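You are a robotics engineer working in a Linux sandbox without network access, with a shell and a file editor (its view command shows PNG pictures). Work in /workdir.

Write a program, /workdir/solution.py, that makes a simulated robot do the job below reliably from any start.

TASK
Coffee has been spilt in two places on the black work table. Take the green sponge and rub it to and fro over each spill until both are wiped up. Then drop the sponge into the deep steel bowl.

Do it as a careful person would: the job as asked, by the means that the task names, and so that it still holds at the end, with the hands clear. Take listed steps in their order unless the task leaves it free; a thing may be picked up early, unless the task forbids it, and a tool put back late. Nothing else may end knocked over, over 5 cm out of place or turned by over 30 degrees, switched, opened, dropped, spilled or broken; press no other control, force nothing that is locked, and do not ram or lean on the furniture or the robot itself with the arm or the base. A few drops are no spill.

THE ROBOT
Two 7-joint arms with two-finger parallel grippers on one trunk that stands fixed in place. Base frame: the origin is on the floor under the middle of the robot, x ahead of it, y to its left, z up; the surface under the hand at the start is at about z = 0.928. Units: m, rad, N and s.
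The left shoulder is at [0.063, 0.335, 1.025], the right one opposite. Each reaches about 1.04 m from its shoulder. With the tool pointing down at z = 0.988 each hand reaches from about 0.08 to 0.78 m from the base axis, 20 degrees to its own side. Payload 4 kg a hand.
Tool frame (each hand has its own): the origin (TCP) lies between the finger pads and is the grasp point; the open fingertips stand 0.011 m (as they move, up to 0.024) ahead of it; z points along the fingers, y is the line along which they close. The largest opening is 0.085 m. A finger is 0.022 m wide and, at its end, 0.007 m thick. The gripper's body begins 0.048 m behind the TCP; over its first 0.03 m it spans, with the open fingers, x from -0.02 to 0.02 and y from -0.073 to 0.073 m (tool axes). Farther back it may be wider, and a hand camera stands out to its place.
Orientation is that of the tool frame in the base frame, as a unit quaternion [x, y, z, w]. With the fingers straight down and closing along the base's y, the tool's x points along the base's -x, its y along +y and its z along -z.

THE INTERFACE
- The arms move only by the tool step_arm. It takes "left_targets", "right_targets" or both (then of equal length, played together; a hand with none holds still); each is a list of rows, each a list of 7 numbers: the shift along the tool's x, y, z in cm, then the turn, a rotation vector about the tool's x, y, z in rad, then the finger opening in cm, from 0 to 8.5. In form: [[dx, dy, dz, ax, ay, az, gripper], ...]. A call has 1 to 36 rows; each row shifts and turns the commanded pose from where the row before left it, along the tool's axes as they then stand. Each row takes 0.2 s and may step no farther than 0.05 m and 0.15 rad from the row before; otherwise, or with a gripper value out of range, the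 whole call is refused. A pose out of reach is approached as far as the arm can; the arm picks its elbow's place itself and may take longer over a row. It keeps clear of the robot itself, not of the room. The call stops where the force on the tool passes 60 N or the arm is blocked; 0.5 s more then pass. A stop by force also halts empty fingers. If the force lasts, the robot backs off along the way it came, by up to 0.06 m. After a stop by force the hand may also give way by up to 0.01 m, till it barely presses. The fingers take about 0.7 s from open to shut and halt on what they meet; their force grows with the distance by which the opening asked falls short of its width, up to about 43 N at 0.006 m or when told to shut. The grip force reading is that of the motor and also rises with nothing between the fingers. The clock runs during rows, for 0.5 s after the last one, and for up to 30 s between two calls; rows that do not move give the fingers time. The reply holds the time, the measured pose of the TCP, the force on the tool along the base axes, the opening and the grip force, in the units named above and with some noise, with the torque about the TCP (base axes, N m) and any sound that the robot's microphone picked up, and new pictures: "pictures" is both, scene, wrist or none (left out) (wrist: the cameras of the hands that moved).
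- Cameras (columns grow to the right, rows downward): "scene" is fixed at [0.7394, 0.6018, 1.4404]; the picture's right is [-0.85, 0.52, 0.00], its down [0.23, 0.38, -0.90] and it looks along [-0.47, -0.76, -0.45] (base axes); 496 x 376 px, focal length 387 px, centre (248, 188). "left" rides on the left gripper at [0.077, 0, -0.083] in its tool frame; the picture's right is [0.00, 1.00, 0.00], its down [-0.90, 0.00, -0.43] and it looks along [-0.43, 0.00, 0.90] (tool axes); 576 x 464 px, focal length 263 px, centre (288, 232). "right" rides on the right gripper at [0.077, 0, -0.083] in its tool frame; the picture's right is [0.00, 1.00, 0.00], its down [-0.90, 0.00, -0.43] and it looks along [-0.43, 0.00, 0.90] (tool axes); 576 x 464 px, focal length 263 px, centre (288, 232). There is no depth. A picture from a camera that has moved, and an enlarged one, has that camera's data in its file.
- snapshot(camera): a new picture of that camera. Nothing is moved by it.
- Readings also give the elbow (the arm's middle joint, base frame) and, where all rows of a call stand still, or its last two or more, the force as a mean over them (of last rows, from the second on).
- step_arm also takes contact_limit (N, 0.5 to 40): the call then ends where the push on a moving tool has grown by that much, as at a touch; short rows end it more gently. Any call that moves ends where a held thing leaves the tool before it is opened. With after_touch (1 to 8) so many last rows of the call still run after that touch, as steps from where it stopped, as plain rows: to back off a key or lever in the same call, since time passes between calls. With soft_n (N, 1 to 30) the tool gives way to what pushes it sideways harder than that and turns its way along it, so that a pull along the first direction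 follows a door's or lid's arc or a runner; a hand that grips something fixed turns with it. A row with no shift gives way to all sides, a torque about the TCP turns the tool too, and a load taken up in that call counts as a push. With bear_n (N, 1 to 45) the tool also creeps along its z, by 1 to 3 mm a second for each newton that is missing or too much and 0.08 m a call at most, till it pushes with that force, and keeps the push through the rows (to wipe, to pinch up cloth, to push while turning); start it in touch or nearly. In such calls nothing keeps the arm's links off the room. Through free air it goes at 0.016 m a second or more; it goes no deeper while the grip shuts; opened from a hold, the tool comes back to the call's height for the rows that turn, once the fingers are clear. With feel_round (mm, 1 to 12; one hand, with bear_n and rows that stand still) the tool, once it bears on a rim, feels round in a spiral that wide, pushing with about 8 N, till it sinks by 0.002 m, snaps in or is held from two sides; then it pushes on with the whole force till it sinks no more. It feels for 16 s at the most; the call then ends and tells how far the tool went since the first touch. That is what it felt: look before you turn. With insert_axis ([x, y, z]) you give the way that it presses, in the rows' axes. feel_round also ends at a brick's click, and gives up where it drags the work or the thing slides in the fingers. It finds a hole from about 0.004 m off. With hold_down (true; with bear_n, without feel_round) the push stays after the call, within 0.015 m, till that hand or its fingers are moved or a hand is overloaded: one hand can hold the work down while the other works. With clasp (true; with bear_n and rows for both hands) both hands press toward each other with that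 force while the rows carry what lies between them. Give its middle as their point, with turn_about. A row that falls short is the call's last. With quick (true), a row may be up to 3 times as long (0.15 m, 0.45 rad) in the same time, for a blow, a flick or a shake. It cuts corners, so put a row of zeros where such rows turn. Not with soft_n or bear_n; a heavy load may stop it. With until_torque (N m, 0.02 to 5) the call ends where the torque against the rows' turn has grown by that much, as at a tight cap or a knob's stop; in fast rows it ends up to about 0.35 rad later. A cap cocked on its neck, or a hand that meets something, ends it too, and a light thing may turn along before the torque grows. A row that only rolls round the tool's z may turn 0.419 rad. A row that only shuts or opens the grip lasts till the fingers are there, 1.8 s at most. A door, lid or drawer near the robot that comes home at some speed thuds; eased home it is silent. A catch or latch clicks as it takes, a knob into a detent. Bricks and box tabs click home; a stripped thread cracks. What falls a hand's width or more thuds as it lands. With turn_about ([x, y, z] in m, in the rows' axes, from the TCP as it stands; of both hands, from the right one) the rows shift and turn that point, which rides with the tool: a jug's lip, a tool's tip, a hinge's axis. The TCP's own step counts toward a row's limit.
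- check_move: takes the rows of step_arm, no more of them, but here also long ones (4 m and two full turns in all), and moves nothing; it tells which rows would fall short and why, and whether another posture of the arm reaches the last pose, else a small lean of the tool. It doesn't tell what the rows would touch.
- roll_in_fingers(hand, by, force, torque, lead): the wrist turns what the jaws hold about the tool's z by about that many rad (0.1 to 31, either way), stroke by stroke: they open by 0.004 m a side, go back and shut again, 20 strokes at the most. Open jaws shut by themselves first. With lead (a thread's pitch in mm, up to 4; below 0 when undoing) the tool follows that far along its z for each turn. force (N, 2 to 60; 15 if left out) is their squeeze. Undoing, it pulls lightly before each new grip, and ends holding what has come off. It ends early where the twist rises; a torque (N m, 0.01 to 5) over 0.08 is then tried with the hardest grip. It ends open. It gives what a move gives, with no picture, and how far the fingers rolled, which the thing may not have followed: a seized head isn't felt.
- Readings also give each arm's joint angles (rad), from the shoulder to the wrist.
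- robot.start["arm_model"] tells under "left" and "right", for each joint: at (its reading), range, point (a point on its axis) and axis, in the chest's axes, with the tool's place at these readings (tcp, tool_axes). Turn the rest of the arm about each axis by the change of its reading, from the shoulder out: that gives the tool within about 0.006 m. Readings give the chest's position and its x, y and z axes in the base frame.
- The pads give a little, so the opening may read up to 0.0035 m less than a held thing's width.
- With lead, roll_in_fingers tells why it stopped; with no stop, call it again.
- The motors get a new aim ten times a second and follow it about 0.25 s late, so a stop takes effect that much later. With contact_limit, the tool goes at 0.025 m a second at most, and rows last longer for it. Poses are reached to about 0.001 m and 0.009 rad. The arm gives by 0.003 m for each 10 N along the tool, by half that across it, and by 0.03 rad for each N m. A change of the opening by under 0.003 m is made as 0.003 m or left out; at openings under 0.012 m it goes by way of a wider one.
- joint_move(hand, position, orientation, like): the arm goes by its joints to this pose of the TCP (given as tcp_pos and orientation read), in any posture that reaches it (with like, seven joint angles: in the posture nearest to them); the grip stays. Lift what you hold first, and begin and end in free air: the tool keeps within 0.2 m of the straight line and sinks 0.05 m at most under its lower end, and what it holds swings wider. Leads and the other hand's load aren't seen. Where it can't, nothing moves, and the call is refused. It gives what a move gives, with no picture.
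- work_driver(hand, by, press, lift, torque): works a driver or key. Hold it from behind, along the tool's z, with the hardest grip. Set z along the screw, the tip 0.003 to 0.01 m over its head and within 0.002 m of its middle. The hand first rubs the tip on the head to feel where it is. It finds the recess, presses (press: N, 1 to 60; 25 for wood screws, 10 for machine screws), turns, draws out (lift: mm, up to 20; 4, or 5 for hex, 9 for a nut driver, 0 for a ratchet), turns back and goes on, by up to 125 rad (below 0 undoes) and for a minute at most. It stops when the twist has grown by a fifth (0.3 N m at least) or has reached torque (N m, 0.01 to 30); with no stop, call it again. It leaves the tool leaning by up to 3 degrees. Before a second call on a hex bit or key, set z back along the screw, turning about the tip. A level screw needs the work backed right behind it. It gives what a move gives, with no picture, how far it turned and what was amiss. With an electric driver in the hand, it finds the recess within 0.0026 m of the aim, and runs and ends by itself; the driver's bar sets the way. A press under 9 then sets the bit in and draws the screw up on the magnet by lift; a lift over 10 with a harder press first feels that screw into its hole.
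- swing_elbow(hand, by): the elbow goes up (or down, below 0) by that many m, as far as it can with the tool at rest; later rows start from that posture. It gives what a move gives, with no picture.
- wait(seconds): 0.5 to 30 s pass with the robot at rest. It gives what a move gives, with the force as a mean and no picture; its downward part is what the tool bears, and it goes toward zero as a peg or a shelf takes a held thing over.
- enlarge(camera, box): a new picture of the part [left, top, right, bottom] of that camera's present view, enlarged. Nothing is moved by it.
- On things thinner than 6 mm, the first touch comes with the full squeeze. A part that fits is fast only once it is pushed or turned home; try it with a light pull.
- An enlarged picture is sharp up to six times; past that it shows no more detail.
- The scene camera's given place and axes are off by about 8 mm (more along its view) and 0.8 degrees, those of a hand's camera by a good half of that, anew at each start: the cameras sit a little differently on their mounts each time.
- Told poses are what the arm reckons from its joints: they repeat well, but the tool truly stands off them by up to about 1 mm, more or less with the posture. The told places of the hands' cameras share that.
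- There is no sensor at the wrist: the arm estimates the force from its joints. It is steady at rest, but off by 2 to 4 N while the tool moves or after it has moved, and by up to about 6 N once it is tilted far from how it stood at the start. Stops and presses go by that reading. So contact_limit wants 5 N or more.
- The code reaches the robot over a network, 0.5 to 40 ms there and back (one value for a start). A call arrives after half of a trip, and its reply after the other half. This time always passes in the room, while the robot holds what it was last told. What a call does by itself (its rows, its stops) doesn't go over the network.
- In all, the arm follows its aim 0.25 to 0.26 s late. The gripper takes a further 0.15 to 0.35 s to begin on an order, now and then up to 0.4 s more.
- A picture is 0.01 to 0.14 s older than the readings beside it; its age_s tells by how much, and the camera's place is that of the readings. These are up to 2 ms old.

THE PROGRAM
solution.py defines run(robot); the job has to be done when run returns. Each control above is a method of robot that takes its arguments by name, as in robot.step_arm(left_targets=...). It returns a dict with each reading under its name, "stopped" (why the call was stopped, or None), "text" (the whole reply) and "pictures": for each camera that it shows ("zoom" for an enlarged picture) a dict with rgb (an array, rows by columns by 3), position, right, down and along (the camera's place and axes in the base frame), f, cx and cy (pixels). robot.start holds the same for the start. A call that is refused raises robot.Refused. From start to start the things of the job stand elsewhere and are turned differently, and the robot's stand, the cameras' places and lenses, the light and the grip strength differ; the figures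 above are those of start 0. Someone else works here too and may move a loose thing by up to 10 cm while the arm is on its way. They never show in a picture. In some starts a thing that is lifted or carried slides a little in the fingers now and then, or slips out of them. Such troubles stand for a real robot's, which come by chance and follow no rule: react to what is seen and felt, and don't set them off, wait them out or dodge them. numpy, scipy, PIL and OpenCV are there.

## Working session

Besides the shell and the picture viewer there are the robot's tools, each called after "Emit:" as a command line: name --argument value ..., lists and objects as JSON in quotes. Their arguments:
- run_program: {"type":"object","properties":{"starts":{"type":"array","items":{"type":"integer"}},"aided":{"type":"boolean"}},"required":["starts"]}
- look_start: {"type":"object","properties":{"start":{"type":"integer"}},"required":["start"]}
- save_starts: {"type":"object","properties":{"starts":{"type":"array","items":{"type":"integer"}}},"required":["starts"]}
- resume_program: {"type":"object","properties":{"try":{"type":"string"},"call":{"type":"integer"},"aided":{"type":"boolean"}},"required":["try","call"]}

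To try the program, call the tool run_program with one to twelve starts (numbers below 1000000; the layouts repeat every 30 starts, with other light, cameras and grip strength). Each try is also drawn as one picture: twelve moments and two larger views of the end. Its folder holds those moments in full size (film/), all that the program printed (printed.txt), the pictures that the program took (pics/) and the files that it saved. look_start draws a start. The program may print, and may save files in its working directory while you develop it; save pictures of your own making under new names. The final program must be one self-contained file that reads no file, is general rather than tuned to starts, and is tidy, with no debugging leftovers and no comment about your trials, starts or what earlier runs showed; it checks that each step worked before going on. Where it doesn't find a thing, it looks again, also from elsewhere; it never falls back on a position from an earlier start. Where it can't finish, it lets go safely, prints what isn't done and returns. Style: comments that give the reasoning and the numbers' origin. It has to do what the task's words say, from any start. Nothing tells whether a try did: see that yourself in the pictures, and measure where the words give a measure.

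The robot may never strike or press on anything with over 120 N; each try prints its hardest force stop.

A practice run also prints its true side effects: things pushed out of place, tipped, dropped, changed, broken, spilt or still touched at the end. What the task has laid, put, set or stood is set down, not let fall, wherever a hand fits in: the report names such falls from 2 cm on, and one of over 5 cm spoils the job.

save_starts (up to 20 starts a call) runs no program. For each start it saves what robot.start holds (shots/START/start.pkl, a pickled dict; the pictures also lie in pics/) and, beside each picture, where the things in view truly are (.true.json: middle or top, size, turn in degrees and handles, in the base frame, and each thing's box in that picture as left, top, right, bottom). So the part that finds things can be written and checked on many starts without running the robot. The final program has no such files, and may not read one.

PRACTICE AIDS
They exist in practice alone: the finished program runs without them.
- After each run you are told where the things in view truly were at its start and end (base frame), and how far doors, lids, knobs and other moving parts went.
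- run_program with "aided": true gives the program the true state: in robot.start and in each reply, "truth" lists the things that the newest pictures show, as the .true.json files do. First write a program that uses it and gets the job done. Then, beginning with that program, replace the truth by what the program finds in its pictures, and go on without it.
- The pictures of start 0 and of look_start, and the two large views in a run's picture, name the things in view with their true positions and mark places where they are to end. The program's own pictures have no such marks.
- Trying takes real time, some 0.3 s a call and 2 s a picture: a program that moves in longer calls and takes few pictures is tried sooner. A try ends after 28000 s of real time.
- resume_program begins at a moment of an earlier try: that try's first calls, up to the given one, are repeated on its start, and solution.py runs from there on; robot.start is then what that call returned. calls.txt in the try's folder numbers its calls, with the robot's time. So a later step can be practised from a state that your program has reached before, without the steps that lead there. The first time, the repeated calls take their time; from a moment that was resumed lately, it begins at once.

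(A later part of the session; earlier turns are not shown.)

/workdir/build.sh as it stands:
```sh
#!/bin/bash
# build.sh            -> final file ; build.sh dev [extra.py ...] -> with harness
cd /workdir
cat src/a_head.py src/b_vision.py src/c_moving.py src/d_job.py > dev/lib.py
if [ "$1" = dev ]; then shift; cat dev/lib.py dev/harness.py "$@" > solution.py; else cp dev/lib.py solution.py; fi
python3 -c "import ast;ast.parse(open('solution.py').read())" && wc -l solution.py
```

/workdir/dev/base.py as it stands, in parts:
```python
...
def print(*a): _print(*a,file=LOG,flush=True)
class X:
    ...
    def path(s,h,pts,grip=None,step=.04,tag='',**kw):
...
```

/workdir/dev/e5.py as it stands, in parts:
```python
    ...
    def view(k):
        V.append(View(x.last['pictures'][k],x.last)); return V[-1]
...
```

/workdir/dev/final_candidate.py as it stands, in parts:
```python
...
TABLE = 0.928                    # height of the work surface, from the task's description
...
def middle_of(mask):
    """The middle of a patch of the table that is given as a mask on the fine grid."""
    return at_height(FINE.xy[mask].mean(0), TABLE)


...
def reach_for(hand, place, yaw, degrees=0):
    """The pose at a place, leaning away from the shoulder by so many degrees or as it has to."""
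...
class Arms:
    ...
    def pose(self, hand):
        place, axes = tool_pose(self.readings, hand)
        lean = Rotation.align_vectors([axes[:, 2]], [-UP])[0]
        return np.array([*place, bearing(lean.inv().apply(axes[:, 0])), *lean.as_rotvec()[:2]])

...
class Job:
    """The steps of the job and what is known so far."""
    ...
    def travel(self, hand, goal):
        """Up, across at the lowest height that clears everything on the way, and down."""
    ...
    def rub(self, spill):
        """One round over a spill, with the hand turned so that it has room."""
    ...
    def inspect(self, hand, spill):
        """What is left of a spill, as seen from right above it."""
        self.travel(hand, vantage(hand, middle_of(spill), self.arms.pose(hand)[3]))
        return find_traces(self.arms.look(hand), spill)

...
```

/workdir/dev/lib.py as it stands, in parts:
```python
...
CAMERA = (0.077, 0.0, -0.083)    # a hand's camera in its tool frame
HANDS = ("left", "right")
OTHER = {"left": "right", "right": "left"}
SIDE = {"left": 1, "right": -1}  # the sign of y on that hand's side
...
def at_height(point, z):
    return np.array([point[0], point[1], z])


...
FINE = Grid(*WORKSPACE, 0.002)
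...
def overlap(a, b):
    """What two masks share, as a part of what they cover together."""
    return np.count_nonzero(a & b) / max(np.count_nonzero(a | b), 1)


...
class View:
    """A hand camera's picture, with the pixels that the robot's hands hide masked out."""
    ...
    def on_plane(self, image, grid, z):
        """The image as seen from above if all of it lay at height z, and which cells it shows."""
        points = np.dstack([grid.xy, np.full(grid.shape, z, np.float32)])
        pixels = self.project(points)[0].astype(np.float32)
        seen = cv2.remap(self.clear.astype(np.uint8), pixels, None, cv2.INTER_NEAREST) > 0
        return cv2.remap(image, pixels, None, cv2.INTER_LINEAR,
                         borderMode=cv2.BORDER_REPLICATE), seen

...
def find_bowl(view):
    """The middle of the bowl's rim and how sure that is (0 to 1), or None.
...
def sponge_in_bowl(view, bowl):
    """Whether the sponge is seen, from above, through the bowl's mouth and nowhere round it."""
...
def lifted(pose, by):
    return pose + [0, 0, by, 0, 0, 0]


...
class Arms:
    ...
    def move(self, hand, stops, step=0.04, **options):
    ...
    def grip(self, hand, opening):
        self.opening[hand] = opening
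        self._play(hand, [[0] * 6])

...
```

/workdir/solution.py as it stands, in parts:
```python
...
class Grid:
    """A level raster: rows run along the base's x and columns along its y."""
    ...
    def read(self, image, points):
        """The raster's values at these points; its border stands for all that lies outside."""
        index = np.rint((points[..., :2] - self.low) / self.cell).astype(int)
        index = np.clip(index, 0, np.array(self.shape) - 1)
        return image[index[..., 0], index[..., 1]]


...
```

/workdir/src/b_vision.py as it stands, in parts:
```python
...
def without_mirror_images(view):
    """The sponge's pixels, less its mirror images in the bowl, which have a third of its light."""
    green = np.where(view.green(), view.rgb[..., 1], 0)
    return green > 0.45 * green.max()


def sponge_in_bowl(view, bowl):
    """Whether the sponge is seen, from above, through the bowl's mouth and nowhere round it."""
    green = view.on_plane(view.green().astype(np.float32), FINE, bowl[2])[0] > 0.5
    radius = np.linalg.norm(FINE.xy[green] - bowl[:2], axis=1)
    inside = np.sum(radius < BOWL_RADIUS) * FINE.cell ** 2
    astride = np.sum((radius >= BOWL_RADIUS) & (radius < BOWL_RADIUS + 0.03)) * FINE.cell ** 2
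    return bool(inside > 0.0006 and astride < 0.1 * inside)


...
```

View /workdir/dev/o.png

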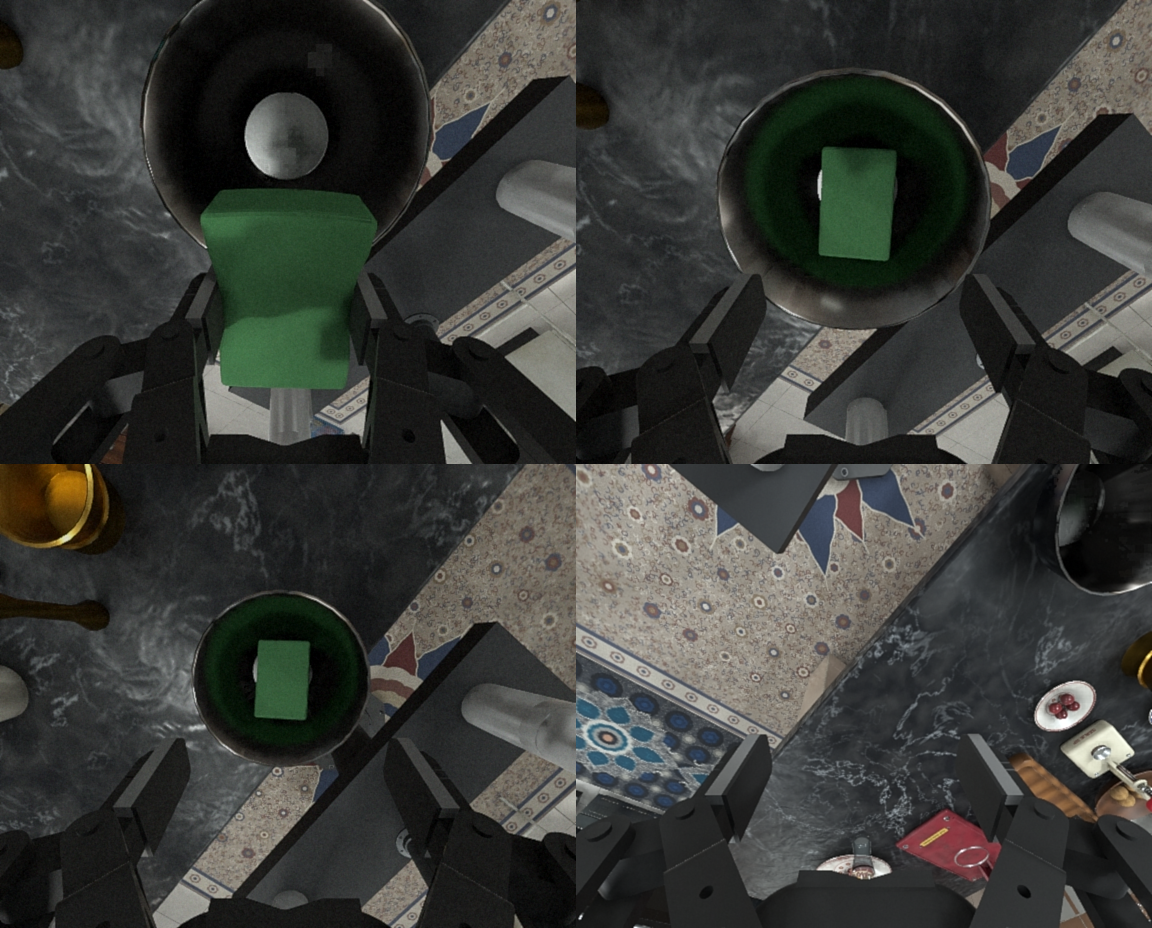

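```bash
cd /workdir; cat > dev/replay.py <<'E'
import sys,json; sys.path.insert(0,'/workdir/dev')
from lib import *
def load(f,width=.085):
    hand='left' if 'left' in f else 'right'
    p=json.load(open(f+'.json')); p['rgb']=cv2.imread(f+'.png')[...,::-1].copy()
    R=np.array([p['right'],p['down'],p['along']]); C=np.array([[0,1,0],[-.9,0,-.43],[-.43,0,.9]])
    A=Rotation.from_matrix(R.T@C).as_matrix(); tcp=np.array(p['position'])-A@CAMERA
    r={hand+'_tcp_pos':tcp,hand+'_orientation':Rotation.from_matrix(A).as_quat(),hand+'_grip_width':width}
    o=OTHER[hand]; r.update({o+'_tcp_pos':[.31,.42*SIDE[o],1.238],o+'_orientation':[0,1,0,0],o+'_grip_width':.085})
    return View(p,r)
E
python3 - <<'E'
import sys; sys.path.insert(0,'/workdir/dev')
from replay import *
d='runs/027_start24/pics/'
for n,w in(('111_right',.085),('114_left',.049),('121_left',.085),('124_left',.085)):
    v=load(d+n,w); print(n,'grey %.1f'%v.grey,find_bowl(v),v.green().sum())
b=find_bowl(load(d+'114_left',.049))[0]; V=[load(d+'121_left'),load(d+'124_left')]
print('iou',overlap(*map(without_mirror_images,V)))
out=[]
for v in V:
    green = v.on_plane(v.green().astype(np.float32), FINE, b[2])[0] > 0.5
    radius = np.linalg.norm(FINE.xy[green] - b[:2], axis=1)
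    print(sponge_in_bowl(v,b),np.sum(radius<.085)*4e-6,np.sum((radius>=.085)&(radius<.115))*4e-6)
    print('sponge rgb',v.rgb[215,282] , v.rgb[200,280])
    im=np.clip(v.rgb*1.5,0,255).astype('u1')[...,::-1].copy(); im[v.green()]=(255,0,255); out.append(im)
cv2.imwrite('dev/o.png',np.hstack(out))
E
```

```text
111_right grey 51.1 None 0
114_left grey 43.2 (array([ 0.43799999, -0.15000001,  1.029     ]), 0.7377251982688904) 28272
121_left grey 43.7 (array([ 0.45199999, -0.156     ,  1.029     ]), 0.7405281066894531) 16258
124_left grey 39.2 (array([ 0.45199999, -0.16      ,  1.029     ]), 0.8961661458015442) 8414
iou 0.5239323958198943
False 0.005212 0.000776
sponge rgb [59.850903 96.60424  61.669598] [54.207302 90.3555   56.85097 ]
False 0.006476 0.0010119999999999999
sponge rgb [55.93302  89.73692  57.185753] [49.263027 81.40877  50.373425]
```

View /workdir/dev/o.png

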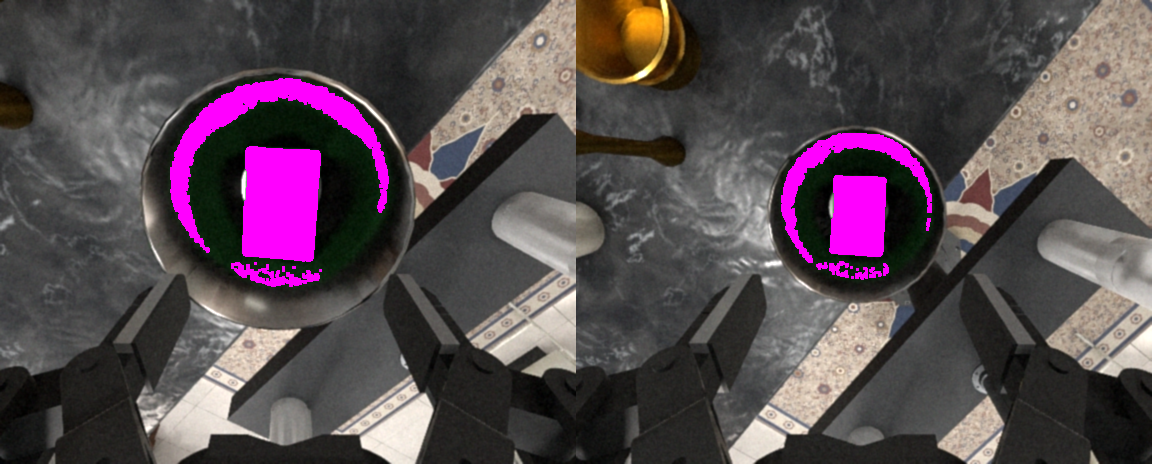

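```bash
cd /workdir
python3 - <<'E'
p='src/b_vision.py'; s=open(p).read()
a='''    green = view.on_plane(view.green().astype(np.float32), FINE, bowl[2])[0] > 0.5
    radius ='''
b='''    green = view.on_plane(without_mirror_images(view).astype(np.float32), FINE, bowl[2])[0] > 0.5
    radius ='''
assert s.count(a)==1; open(p,'w').write(s.replace(a,b))
E
./build.sh; awk 'length>100{print FNR": "length}' solution.py
python3 - <<'E'
import sys,glob,pickle; sys.path.insert(0,'/workdir/dev')
from replay import *
def nums(v,b):
    g=v.on_plane(without_mirror_images(v).astype(np.float32),FINE,b[2])[0]>.5; r=np.linalg.norm(FINE.xy[g]-b[:2],axis=1)
    return '%s in %.0f cm2, astride %.1f, farthest %.0f mm'%(sponge_in_bowl(v,b),np.sum(r<.085)*.04,np.sum((r>=.085)&(r<.115))*.04,1000*r[r<.115].max(initial=0))
for d in sorted(glob.glob('runs/027_*')):
    L=sorted(f[:-4] for f in glob.glob(d+'/pics/*_left.png'))
    if '24' in d[-2:]: L=[f for f in L if int(f.split('/')[-1][:3])<=124]
    b=find_bowl(load(L[-3],.049))[0]; print(d[5:],nums(load(L[-1]),b),'| empty bowl before:',sponge_in_bowl(load(L[-3],.049),b))
bad=0;n=0
for d in sorted(glob.glob('runs/02[056]_*')+glob.glob('runs/018_*')):
    w=sorted(glob.glob(d+'/p*_watch_bowl_left.pkl')); dr=sorted(glob.glob(d+'/p*_drop_left.pkl'))
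    if not w or not dr: continue
    b=find_bowl(View(*pickle.load(open(w[-1],'rb'))))
    if not b: continue
    v=View(*pickle.load(open(dr[-1],'rb'))); n+=1
    if not sponge_in_bowl(v,b[0]): bad+=1; print(d,nums(v,b[0]))
print(n,'older drops,',bad,'not recognised')
# start/end frames
rows=[]
for d in sorted(glob.glob('runs/027_*')):
    F=sorted(glob.glob(d+'/film/*.png')); a,b=cv2.imread(F[0]),cv2.imread(F[-1]); h=a.shape[0]
    t=np.hstack([x[int(h*.42):] for x in(a,b)]); t=cv2.resize(t,None,fx=800/t.shape[1],fy=800/t.shape[1],interpolation=cv2.INTER_AREA); t=(255*(t/255)**.75).astype('u1')
    cv2.putText(t,d[-2:],(4,18),0,.7,(0,255,255),2); rows.append(t)
cv2.imwrite('dev/o.png',np.hstack([np.vstack(rows[:5]),np.vstack(rows[5:])]))
E
```

```text
908 solution.py
027_start20 True in 37 cm2, astride 0.0, farthest 50 mm | empty bowl before: False
027_start21 True in 37 cm2, astride 0.0, farthest 51 mm | empty bowl before: False
027_start22 True in 36 cm2, astride 0.0, farthest 48 mm | empty bowl before: False
027_start23 True in 35 cm2, astride 0.0, farthest 48 mm | empty bowl before: False
027_start24 True in 38 cm2, astride 0.0, farthest 61 mm | empty bowl before: False
027_start25 True in 37 cm2, astride 0.0, farthest 48 mm | empty bowl before: False
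027_start26 True in 35 cm2, astride 0.0, farthest 53 mm | empty bowl before: False
027_start27 True in 37 cm2, astride 0.0, farthest 47 mm | empty bowl before: False
027_start28 True in 35 cm2, astride 0.0, farthest 52 mm | empty bowl before: True
027_start29 True in 35 cm2, astride 0.0, farthest 48 mm | empty bowl before: False
27 older drops, 0 not recognised
```

View /workdir/dev/o.png

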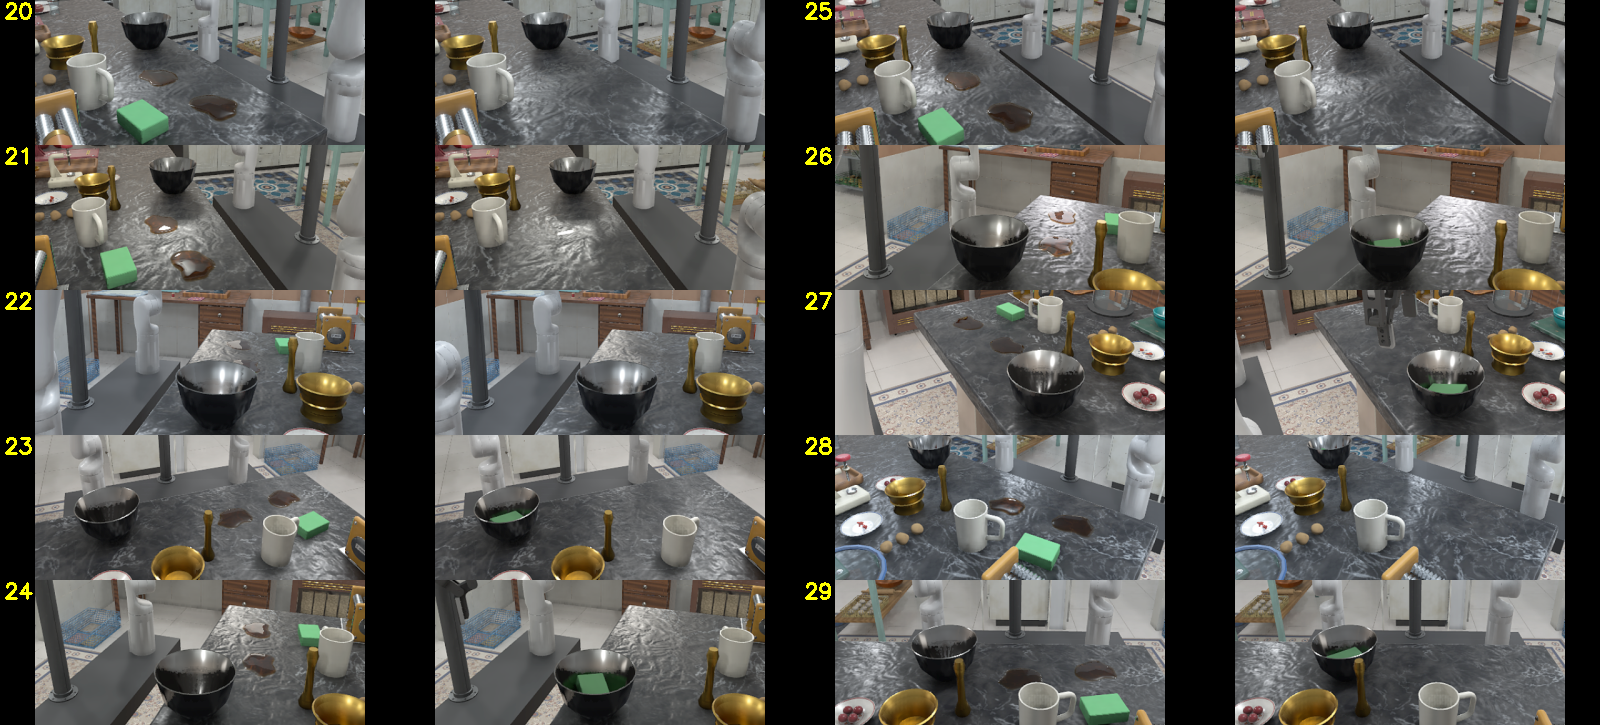

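```bash
cd /workdir; ls runs/027_start21/film runs/027_start21/pics | grep png | tr '\n' ' '; python3 - <<'E'
import sys,glob; sys.path.insert(0,'/workdir/dev')
from replay import *
F=sorted(glob.glob('runs/027_start21/film/*.png')); ims=[cv2.imread(f) for f in F]; print(ims[0].shape)
h,w=ims[0].shape[:2]
def crop(x): return cv2.resize(x[int(h*.6):int(h*.85),int(w*.27):int(w*.52)],(400,300),interpolation=cv2.INTER_CUBIC)
T=[crop(x) for x in ims]
for t,f in zip(T,F): cv2.putText(t,f.split('/')[-1],(4,18),0,.6,(0,255,255),1)
cv2.imwrite('dev/o.png',np.vstack([np.hstack(T[i:i+4]) for i in(0,4,8)]))
E
```

```text
00_0s.png 01_11s.png 02_29s.png 03_41s.png 04_55s.png 05_73s.png 06_90s.png 07_114s.png 08_129s.png 09_147s.png 10_187s.png 11_204s.png 000_left.png 000_right.png 000_scene.png 006_right.png 009_right.png 012_right.png 016_right.png 020_right.png 023_right.png 028_left.png 032_left.png 035_left.png 039_left.png 042_left.png 045_left.png 053_left.png 057_left.png 061_left.png 064_left.png 068_left.png 071_left.png 073_right.png 077_left.png 093_left.png 095_right.png 099_left.png 113_left.png 115_right.png 119_left.png 125_left.png 129_left.png (400, 640, 3)
```

View /workdir/dev/o.png

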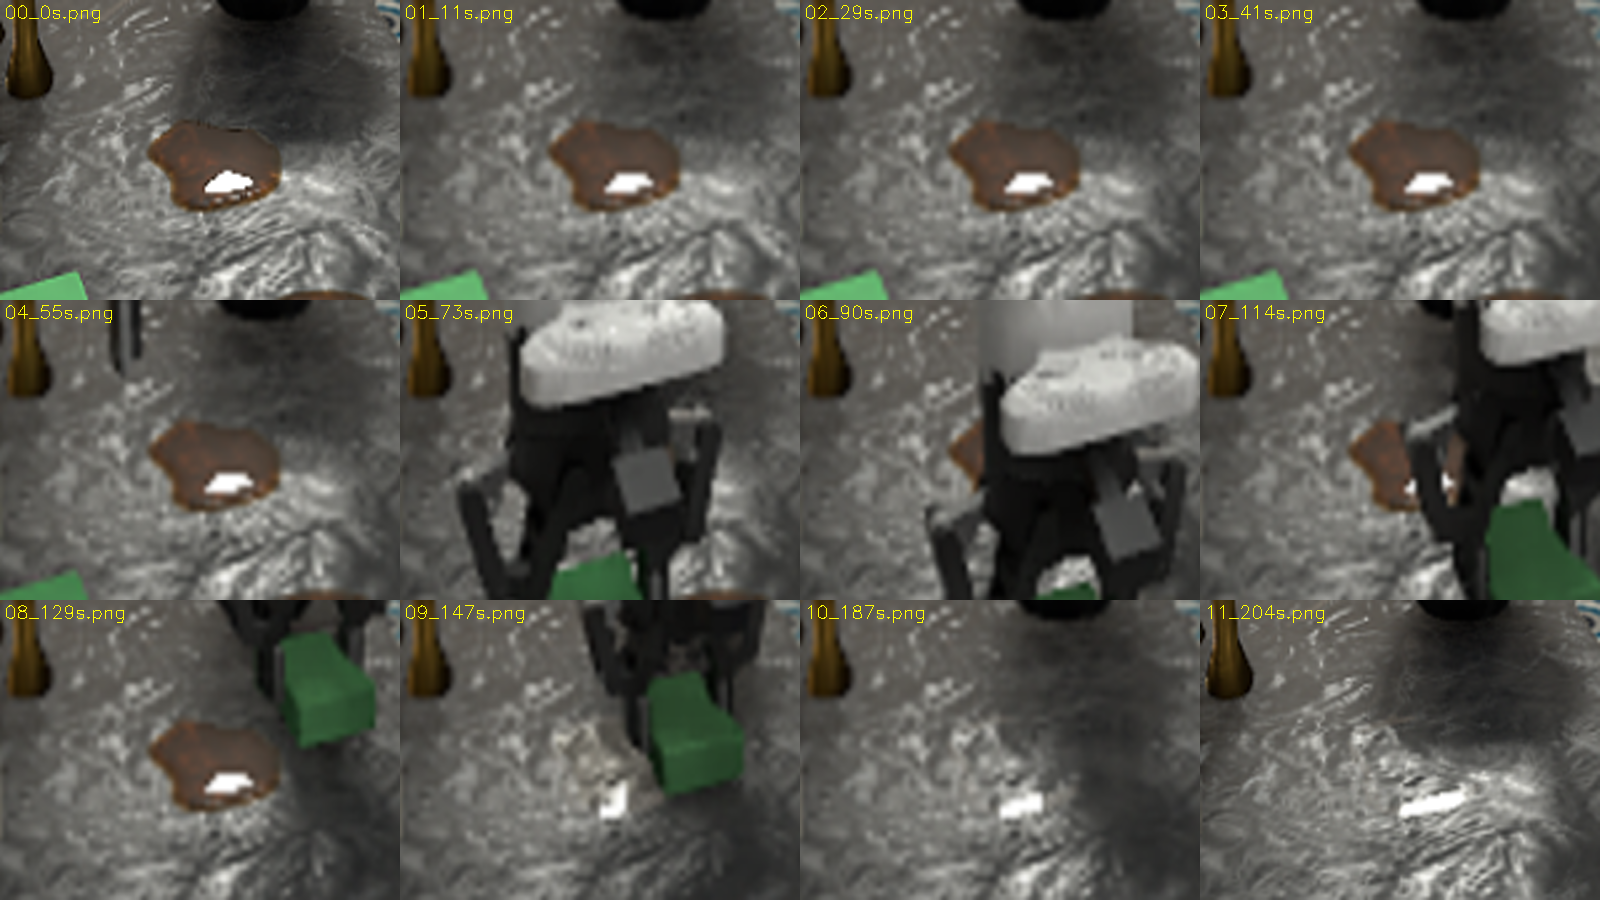

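```bash
cd /workdir; cp solution.py dev/final_candidate.py
cat > dev/x_glint.py <<'E'

def _shot(job, spill, tag):
    hand = job.hold.hand
    job.travel(hand, reach_for(hand, np.array([0.42, 0.40, TABLE + 0.2]), job.arms.pose(hand)[3]))
    r = job.arms.robot; p = r.start['pictures']['scene']
    l = (middle_of(spill) - np.array(p['position'])) @ np.array([p['right'], p['down'], p['along']]).T
    u, v = p['cx'] + p['f'] * l[0] / l[2], p['cy'] + p['f'] * l[1] / l[2]
    z = r.enlarge(camera='scene', box=[int(u - 48), int(v - 36), int(u + 48), int(v + 36)])['pictures']['zoom']['rgb']
    cv2.imwrite(f'glint_{tag}.png', z[..., ::-1])
def _clean(self, spill):
    second = self.wiped == 1
    if second: _shot(self, spill, 0)
    for k in range(4 if second else 1):
        self.rub(spill); self.inspect(self.hold.hand, spill)
        if second: _shot(self, spill, k + 1)
    if second:
        self.arms.robot.wait(seconds=30); self.arms.robot.wait(seconds=30); _shot(self, spill, 5)
    return True
Job.clean = _clean
E
./build.sh dev dev/x_glint.py
```

```text
998 solution.py
```

Emit:
run_program --starts '[21]'

```text
start 21: the program ran to its end; ended at 453 s after 156 calls; force stops 0; side effects: none; picture: runs/028_start21/film.png
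truly, at the start (base frame, m): green sponge middle [0.62, 0.25, 0.943]; deep steel bowl middle [0.419, -0.161, 0.978], turned 61.0 degrees; brass pestle middle [0.625, -0.065, 0.998], turned -90.0 degrees; brass mortar middle [0.69, -0.16, 0.964], turned -90.0 degrees; sour cherry middle [0.643, -0.299, 0.942], turned -90.0 degrees
truly, at the end (base frame, m): green sponge middle [0.422, -0.16, 0.962]; deep steel bowl middle [0.419, -0.161, 0.978], turned 61.0 degrees
truly, parts that move: cherry stoner plunger slides from 0 (shut) to 22 (open) mm: -0 at the start, -0 to -0 on the way, -0 at the end; front noodle roll turns from 0 (shut) to 360 (open) degrees: 0 at the start, 0 to 0 on the way, 0 at the end; back noodle roll turns from 0 (shut) to 360 (open) degrees: 0 at the start, 0 to 0 on the way, 0 at the end; butter churn crank turns from 0 (shut) to 360 (open) degrees: 0 at the start, 0 to 0 on the way, 0 at the end; noodle roller crank turns from 0 (shut) to 360 (open) degrees: 0 at the start, 0 to 0 on the way, 0 at the end; churn dasher turns from 0 (shut) to 360 (open) degrees: 0 at the start, 0 to 0 on the way, 0 at the end
Both spills are wiped up and the sponge is in the bowl.
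```

```bash
cd /workdir; ./build.sh; grep INSPECT runs/028_start21/log.txt; python3 - <<'E'
import cv2,numpy as np
T=[cv2.resize(cv2.imread(f'runs/028_start21/glint_{k}.png'),(520,390)) for k in range(6)]
for t,n in zip(T,['before','round 1','round 2','round 3','round 4','+60 s']): cv2.putText(t,n,(4,20),0,.7,(0,255,255),2)
cv2.imwrite('dev/o.png',np.vstack([np.hstack(T[:3]),np.hstack(T[3:])]))
E
```

```text
908 solution.py
INSPECT drops 0.0 cm2 tint 0.0001 seen 1.00
INSPECT drops 0.0 cm2 tint -0.0028 seen 1.00
INSPECT drops 0.0 cm2 tint -0.0031 seen 1.00
INSPECT drops 0.0 cm2 tint -0.0028 seen 1.00
INSPECT drops 0.0 cm2 tint -0.0029 seen 1.00
```

View /workdir/dev/o.png

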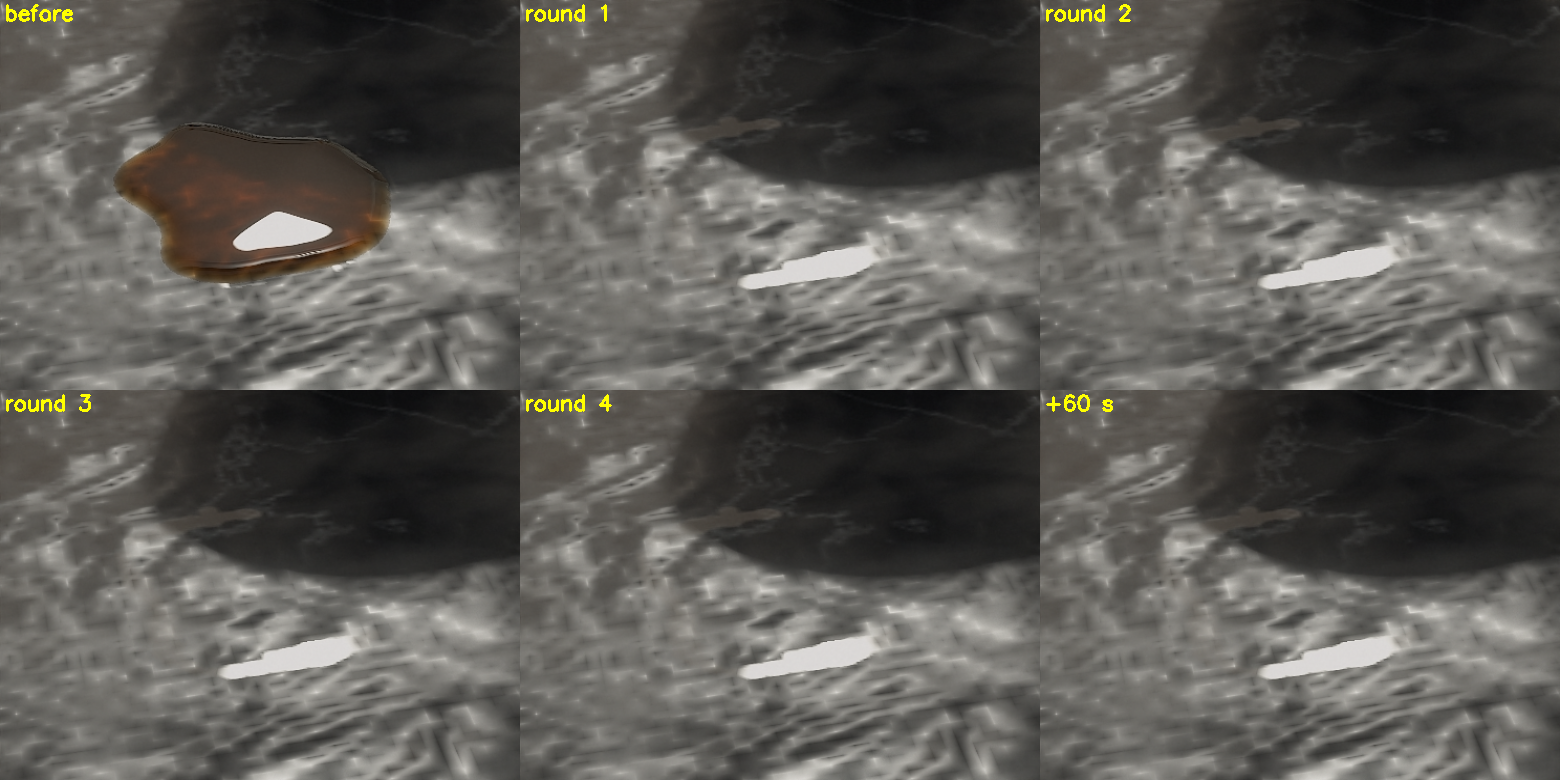

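```bash
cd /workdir
ls runs/028_start21/pics | grep -i zoom; python3 - <<'E'
import sys,glob,pickle; sys.path.insert(0,'/workdir/dev')
from replay import *
d='runs/028_start21/'
Z=sorted(glob.glob(d+'pics/*zoom*.png')); S=pickle.load(open(sorted(glob.glob(d+'survey*.pk'))[0],'rb'))[2]
m=min(S,key=lambda s:middle_of(s)[1]); c=middle_of(m); g=Grid(c[:2]-.1,c[:2]+.1,.0004); print(c)
T=[]
for f in Z[:2]:
    p=json.load(open(f[:-4]+'.json')); im=cv2.imread(f); R=np.array([p['right'],p['down'],p['along']])
    l=(np.dstack([g.xy,np.full(g.shape,TABLE)])-p['position'])@R.T
    uv=(np.array([p['cx'],p['cy']])+p['f']*l[...,:2]/l[...,2:]).astype('f4'); T.append(cv2.remap(im,uv,None,1)[:500,:500].copy())
T.append(np.clip(128+3*(T[1].astype(int)-T[0]),0,255).astype('u1'))
H=[]
for f in [sorted(glob.glob(d+'p*_survey_left.pkl'))[0]]+sorted(glob.glob(d+'p*_inspect_left.pkl'))[1::3]:
    v=View(*pickle.load(open(f,'rb'))); im=(255*np.clip(v.on_plane(v.rgb,g,TABLE)[0]/255,0,1)**.7).astype('u1')[:500,:500,::-1].copy(); H.append(im)
    cv2.drawContours(im,cv2.findContours(FINE.read(m,g.xy).astype('u1'),0,1)[0],-1,(0,255,255),1)
P=np.array([p for st,h,poses,*_ in pickle.load(open(d+'trace.pk','rb')) if st=='rub' for p in poses]); P=P[(P[:,2]<.958)&(np.linalg.norm(P[:,:2]-c[:2],axis=1)<.11)]
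print('rub x',P[:,0].min()-c[0],P[:,0].max()-c[0],'y',P[:,1].min()-c[1],P[:,1].max()-c[1],'yaw',np.unique(np.degrees(P[:,3]).round()))
for p in P: cv2.circle(H[-1],tuple(int(x) for x in((p[:2]-g.low)/g.cell)[::-1]),2,(0,0,255),-1)
cv2.imwrite('dev/o.png',np.vstack([np.hstack(T),np.hstack(H)]))
E
```

```text
093_zoom.json
093_zoom.png
113_zoom.json
113_zoom.png
133_zoom.json
133_zoom.png
151_zoom.json
151_zoom.png
169_zoom.json
169_zoom.png
175_zoom.json
175_zoom.png
[0.50414681 0.06809237 0.928     ]
rub x -0.07934681434631347 0.05314738756934012 y -0.05541756377233191 0.04486091636919881 yaw [100.]
```

View /workdir/dev/o.png

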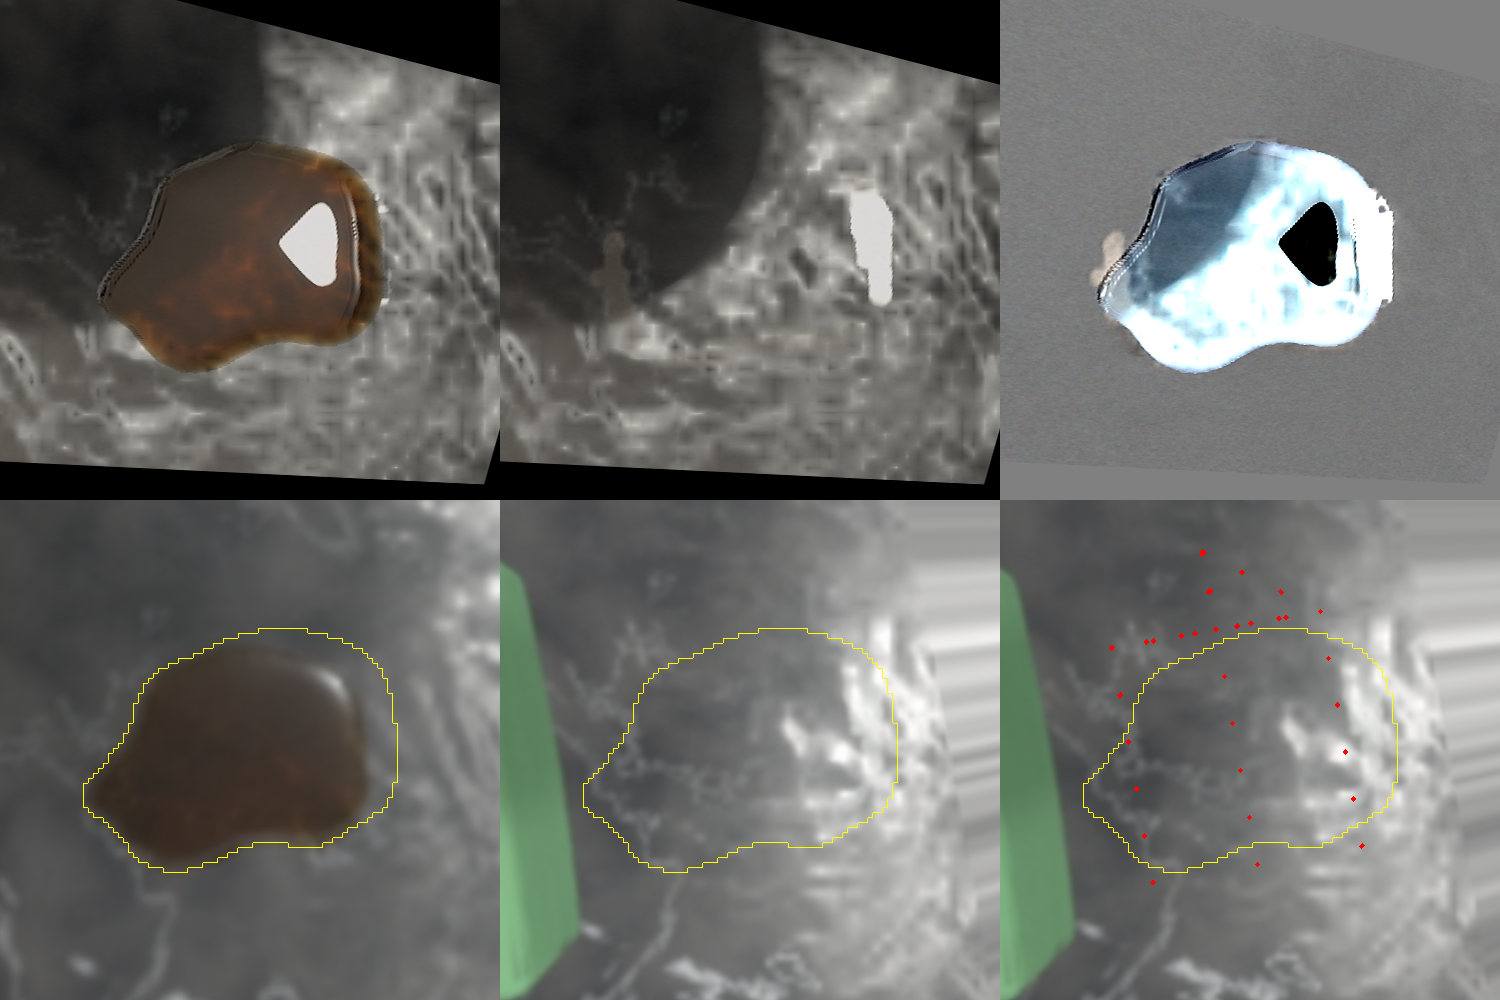

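```bash
cd /workdir; cat dev/x_resume.py; grep -n enlarge runs/028_start21/calls.txt; grep -E "^(pick|rub) .* F " runs/028_start21/log.txt | cut -c1-170 | sed -n '1,8p;14,22p'
```

```text
# resume with empty hands, spills already wiped
_init = Job.__init__
def _init2(self, robot):
    robot.start['pictures'] = {h: robot.snapshot(camera=h)['pictures'][h] for h in HANDS}
    _init(self, robot)
    self.spills = [np.linalg.norm(FINE.xy - c, axis=-1) < .045 for c in ([.499, .017], [.459, .214])]; self.wiped = 2
Job.__init__ = _init2
75:75 126.4 s enlarge
90:90 186.8 s enlarge
105:105 247.2 s enlarge
120:120 307.7 s enlarge
135:135 368.2 s enlarge
139:139 430.4 s enlarge
pick 41.9 l 1 [ 0.56    0.2199  1.1881 -2.8949 -0.133  -0.419 ] F [-0.1, 2.5, -0.4] w 0.0852 0.0 q [0.679, 1.339, -0.22, 1.241, 2.85]  
pick 49.6 l 36 [ 0.6284  0.245   1.1876  1.6148 -0.0193 -0.1534] F [-0.4, 1.4, -1.6] w 0.0852 0.0 q [1.204, 0.604, -0.817, 1.941, -1.464]  
pick 50.9 l 4 [0.6293 0.2456 1.0877 1.7478 0.0028 0.0002] F [-0.7, 1.2, -1.4] w 0.0852 0.0 q [1.218, 0.773, -0.81, 1.881, -1.515]  
pick 55.6 l 3 [0.6149 0.2448 1.087  1.7393 0.0028 0.0002] F [0.1, 2.4, -0.6] w 0.0852 0.1 q [0.339, 0.845, -0.197, 1.686, -1.778]  
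pick 60.4 l 2 [0.6145 0.2437 1.0067 1.7393 0.0028 0.0002] F [-0.1, 0.1, -0.4] w 0.0852 0.1 q [0.333, 1.089, -0.197, 1.438, -1.759]  
pick 64.0 l 2 [ 0.616   0.2447  0.9564  1.7478 -0.0061  0.0051] F [-1.6, 1.1, -0.4] w 0.0852 0.1 q [0.325, 1.194, -0.215, 1.306, -1.747]  
pick 66.6 l 1 [ 0.6162  0.2446  0.9578  1.7478 -0.0059  0.0023] F [-1.1, 1.0, 1.3] w 0.0508 4.0 q [0.325, 1.192, -0.215, 1.307, -1.747]  
pick 68.4 l 1 [ 0.6149  0.2445  0.9961  1.7478  0.0018 -0.0041] F [-0.8, 0.5, 0.2] w 0.0508 3.5 q [0.335, 1.124, -0.201, 1.398, -1.763]  
rub 105.5 l 36 [ 0.5083  0.2703  0.9547  1.7478 -0.0033  0.0054] F [-1.6, 2.9, 1.9] w 0.0508 3.8 q [0.363, 1.628, -0.171, 1.114, -1.714]  
rub 113.3 l 36 [ 0.4589  0.22    0.9553  1.7478 -0.0044  0.001 ] F [-0.1, 0.7, 2.2] w 0.0508 4.2 q [0.356, 1.761, -0.143, 1.058, -1.866]  
rub 120.8 l 35 [ 0.5389  0.276   0.9546  1.7478 -0.002   0.0069] F [-3.0, 1.9, 3.2] w 0.0508 4.0 q [0.372, 1.524, -0.195, 1.161, -1.684]  
rub 130.7 l 14 [ 0.4251  0.0497  0.9759  1.7478 -0.0005  0.0056] F [-2.3, 0.1, -1.5] w 0.0508 3.7 q [0.22, 1.559, -0.099, 1.176, -2.307]  
rub 133.1 l 1 [0.4258 0.0488 0.9562 1.7478 0.001  0.0044] F [-1.3, -0.4, 1.6] w 0.0508 4.2 q [0.218, 1.592, -0.106, 1.121, -2.302]  
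rub 141.7 l 36 [ 0.4814  0.0158  0.9558  1.7478 -0.0041 -0.0018] F [-1.4, 1.4, 0.8] w 0.0508 4.0 q [0.246, 1.36, -0.145, 1.211, -2.272]  
rub 149.4 l 36 [ 0.4533  0.0687  0.9554  1.7478 -0.001  -0.0044] F [-2.1, 1.7, 2.7] w 0.0508 3.6 q [0.248, 1.564, -0.12, 1.124, -2.222]  
rub 157.2 l 36 [ 0.5005  0.0198  0.9555  1.7478 -0.0041 -0.0018] F [-2.7, -0.6, 3.2] w 0.0508 4.5 q [0.236, 1.306, -0.143, 1.236, -2.25]  
rub 164.9 l 36 [ 0.4554  0.0549  0.9552  1.7478 -0.001  -0.0044] F [-1.6, 1.4, 1.8] w 0.0508 4.3 q [0.265, 1.531, -0.133, 1.138, -2.236]  
```

```bash
cd /workdir; cat > dev/x_glint2.py <<'E'

def run(robot):
    robot.start['pictures'] = {h: robot.snapshot(camera=h)['pictures'][h] for h in HANDS + ('scene',)}
    job = Job(robot); A = job.arms; h = 'left'; A.opening[h] = 0.049; JOB[:] = [job]
    A.readings = robot.wait(seconds=0.5)
    c = np.array([0.504, 0.068, TABLE]); c1 = np.array([0.463, 0.265, TABLE]); Y = 1.7478
    def zoom(c, tag):
        p = robot.start['pictures']['scene']
        l = (c - np.array(p['position'])) @ np.array([p['right'], p['down'], p['along']]).T
        u, v = p['cx'] + p['f'] * l[0] / l[2], p['cy'] + p['f'] * l[1] / l[2]
        k = 1 if c[1] < .1 else 1.3
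        z = robot.enlarge(camera='scene', box=[int(u - 48 * k), int(v - 36 * k), int(u + 48 * k), int(v + 36 * k)])['pictures']['zoom']['rgb']
        cv2.imwrite(f'glint_{tag}.png', z[..., ::-1])
    def go(pts, z, step, yaw=Y, tag=None):
        way = [reach_for(h, at_height(c + [x, y, 0], z), yaw) for x, y in pts]
        job.travel(h, lifted(way[0], .02)); A.move(h, way[:1], contact_limit=25); A.move(h, way[1:], step=step)
        job.travel(h, reach_for(h, np.array([0.42, 0.40, TABLE + 0.2]), Y)); zoom(c, tag)
    zoom(c1, 0)
    go([(-.005, -.075), (-.005, .075)] * 4, .9555, .02, tag=1)                 # crosswise
    go([(-.05, .05), (.04, .05)] * 2, .9555, .003, tag=2)                      # slow
    go([(-.05, .05), (.04, .05)] * 3, .950, .02, tag=3)                        # harder
    go([(-.05, .05), (.04, .05)] * 3, .944, .02, tag=4)                        # harder still
    A.grip(h, .053); go([(-.05, -.05), (.04, -.05)] * 3, .954, .02, tag=5)     # looser grip
E
./build.sh dev dev/x_glint2.py
```

```text
1002 solution.py
```

Emit:
resume_program --try "028_start21" --call 89

```text
start 21: the program crashed; ended at 188 s after 5 calls; force stops 0; side effects: table sponge is still touched; picture: runs/029_start21/film.png
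truly, at the start (base frame, m): green sponge middle [0.62, 0.25, 0.943]; deep steel bowl middle [0.419, -0.161, 0.978], turned 61.0 degrees; brass pestle middle [0.625, -0.065, 0.998], turned -90.0 degrees; brass mortar middle [0.69, -0.16, 0.964], turned -90.0 degrees; sour cherry middle [0.643, -0.299, 0.942], turned -90.0 degrees
truly, at the end (base frame, m): green sponge middle [0.418, 0.404, 1.114]; deep steel bowl middle [0.419, -0.161, 0.978], turned 61.0 degrees; front noodle roll middle [0.754, 0.35, 1.016], turned to 0.0 degrees (shut 0.0, open 360.0); cream jug middle [0.672, 0.121, 0.978], turned 110.0 degrees
truly, parts that move: cherry stoner plunger slides from 0 (shut) to 22 (open) mm: -0 at the start, -0 to -0 on the way, -0 at the end; front noodle roll turns from 0 (shut) to 360 (open) degrees: 0 at the start, 0 to 0 on the way, 0 at the end; back noodle roll turns from 0 (shut) to 360 (open) degrees: 0 at the start, 0 to 0 on the way, 0 at the end; churn dasher turns from 0 (shut) to 360 (open) degrees: 0 at the start, 0 to 0 on the way, 0 at the end
Traceback (most recent call last):
  File "solution.py", line 997, in run
    zoom(c1, 0)
    ~~~~^^^^^^^
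  File "solution.py", line 991, in zoom
    z = robot.enlarge(camera='scene', box=[int(u - 48 * k), int(v - 36 * k), int(u + 48 * k), int(v + 36 * k)])['pictures']['zoom']['rgb']
        ~~~~~~~~~~~~~^^^^^^^^^^^^^^^^^^^^^^^^^^^^^^^^^^^^^^^^^^^^^^^^^^^^^^^^^^^^^^^^^^^^^^^^^^^^^^^^^^^^^^^^^^
Refused: 383 is not a number from 0 to 376
```

```bash
cd /workdir; sed -i 's/int(u + 48 \* k), int(v + 36 \* k)\]/int(u + 48 * k), min(376, int(v + 36 * k))]/' dev/x_glint2.py; ./build.sh dev dev/x_glint2.py
```

```text
1002 solution.py
```

Emit:
resume_program --try "028_start21" --call 89

```text
start 21: the program ran to its end; ended at 279 s after 34 calls; force stops 0; side effects: table sponge is still touched; picture: runs/030_start21/film.png
truly, at the start (base frame, m): green sponge middle [0.62, 0.25, 0.943]; deep steel bowl middle [0.419, -0.161, 0.978], turned 61.0 degrees; brass pestle middle [0.625, -0.065, 0.998], turned -90.0 degrees; brass mortar middle [0.69, -0.16, 0.964], turned -90.0 degrees; sour cherry middle [0.643, -0.299, 0.942], turned -90.0 degrees
truly, at the end (base frame, m): green sponge middle [0.418, 0.404, 1.12]; deep steel bowl middle [0.419, -0.161, 0.978], turned 61.0 degrees; front noodle roll middle [0.754, 0.35, 1.016], turned to 0.0 degrees (shut 0.0, open 360.0); cream jug middle [0.672, 0.121, 0.978], turned 110.0 degrees
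truly, parts that move: front noodle roll turns from 0 (shut) to 360 (open) degrees: 0 at the start, 0 to 0 on the way, 0 at the end; cherry stoner plunger slides from 0 (shut) to 22 (open) mm: -0 at the start, -0 to -0 on the way, -0 at the end
```

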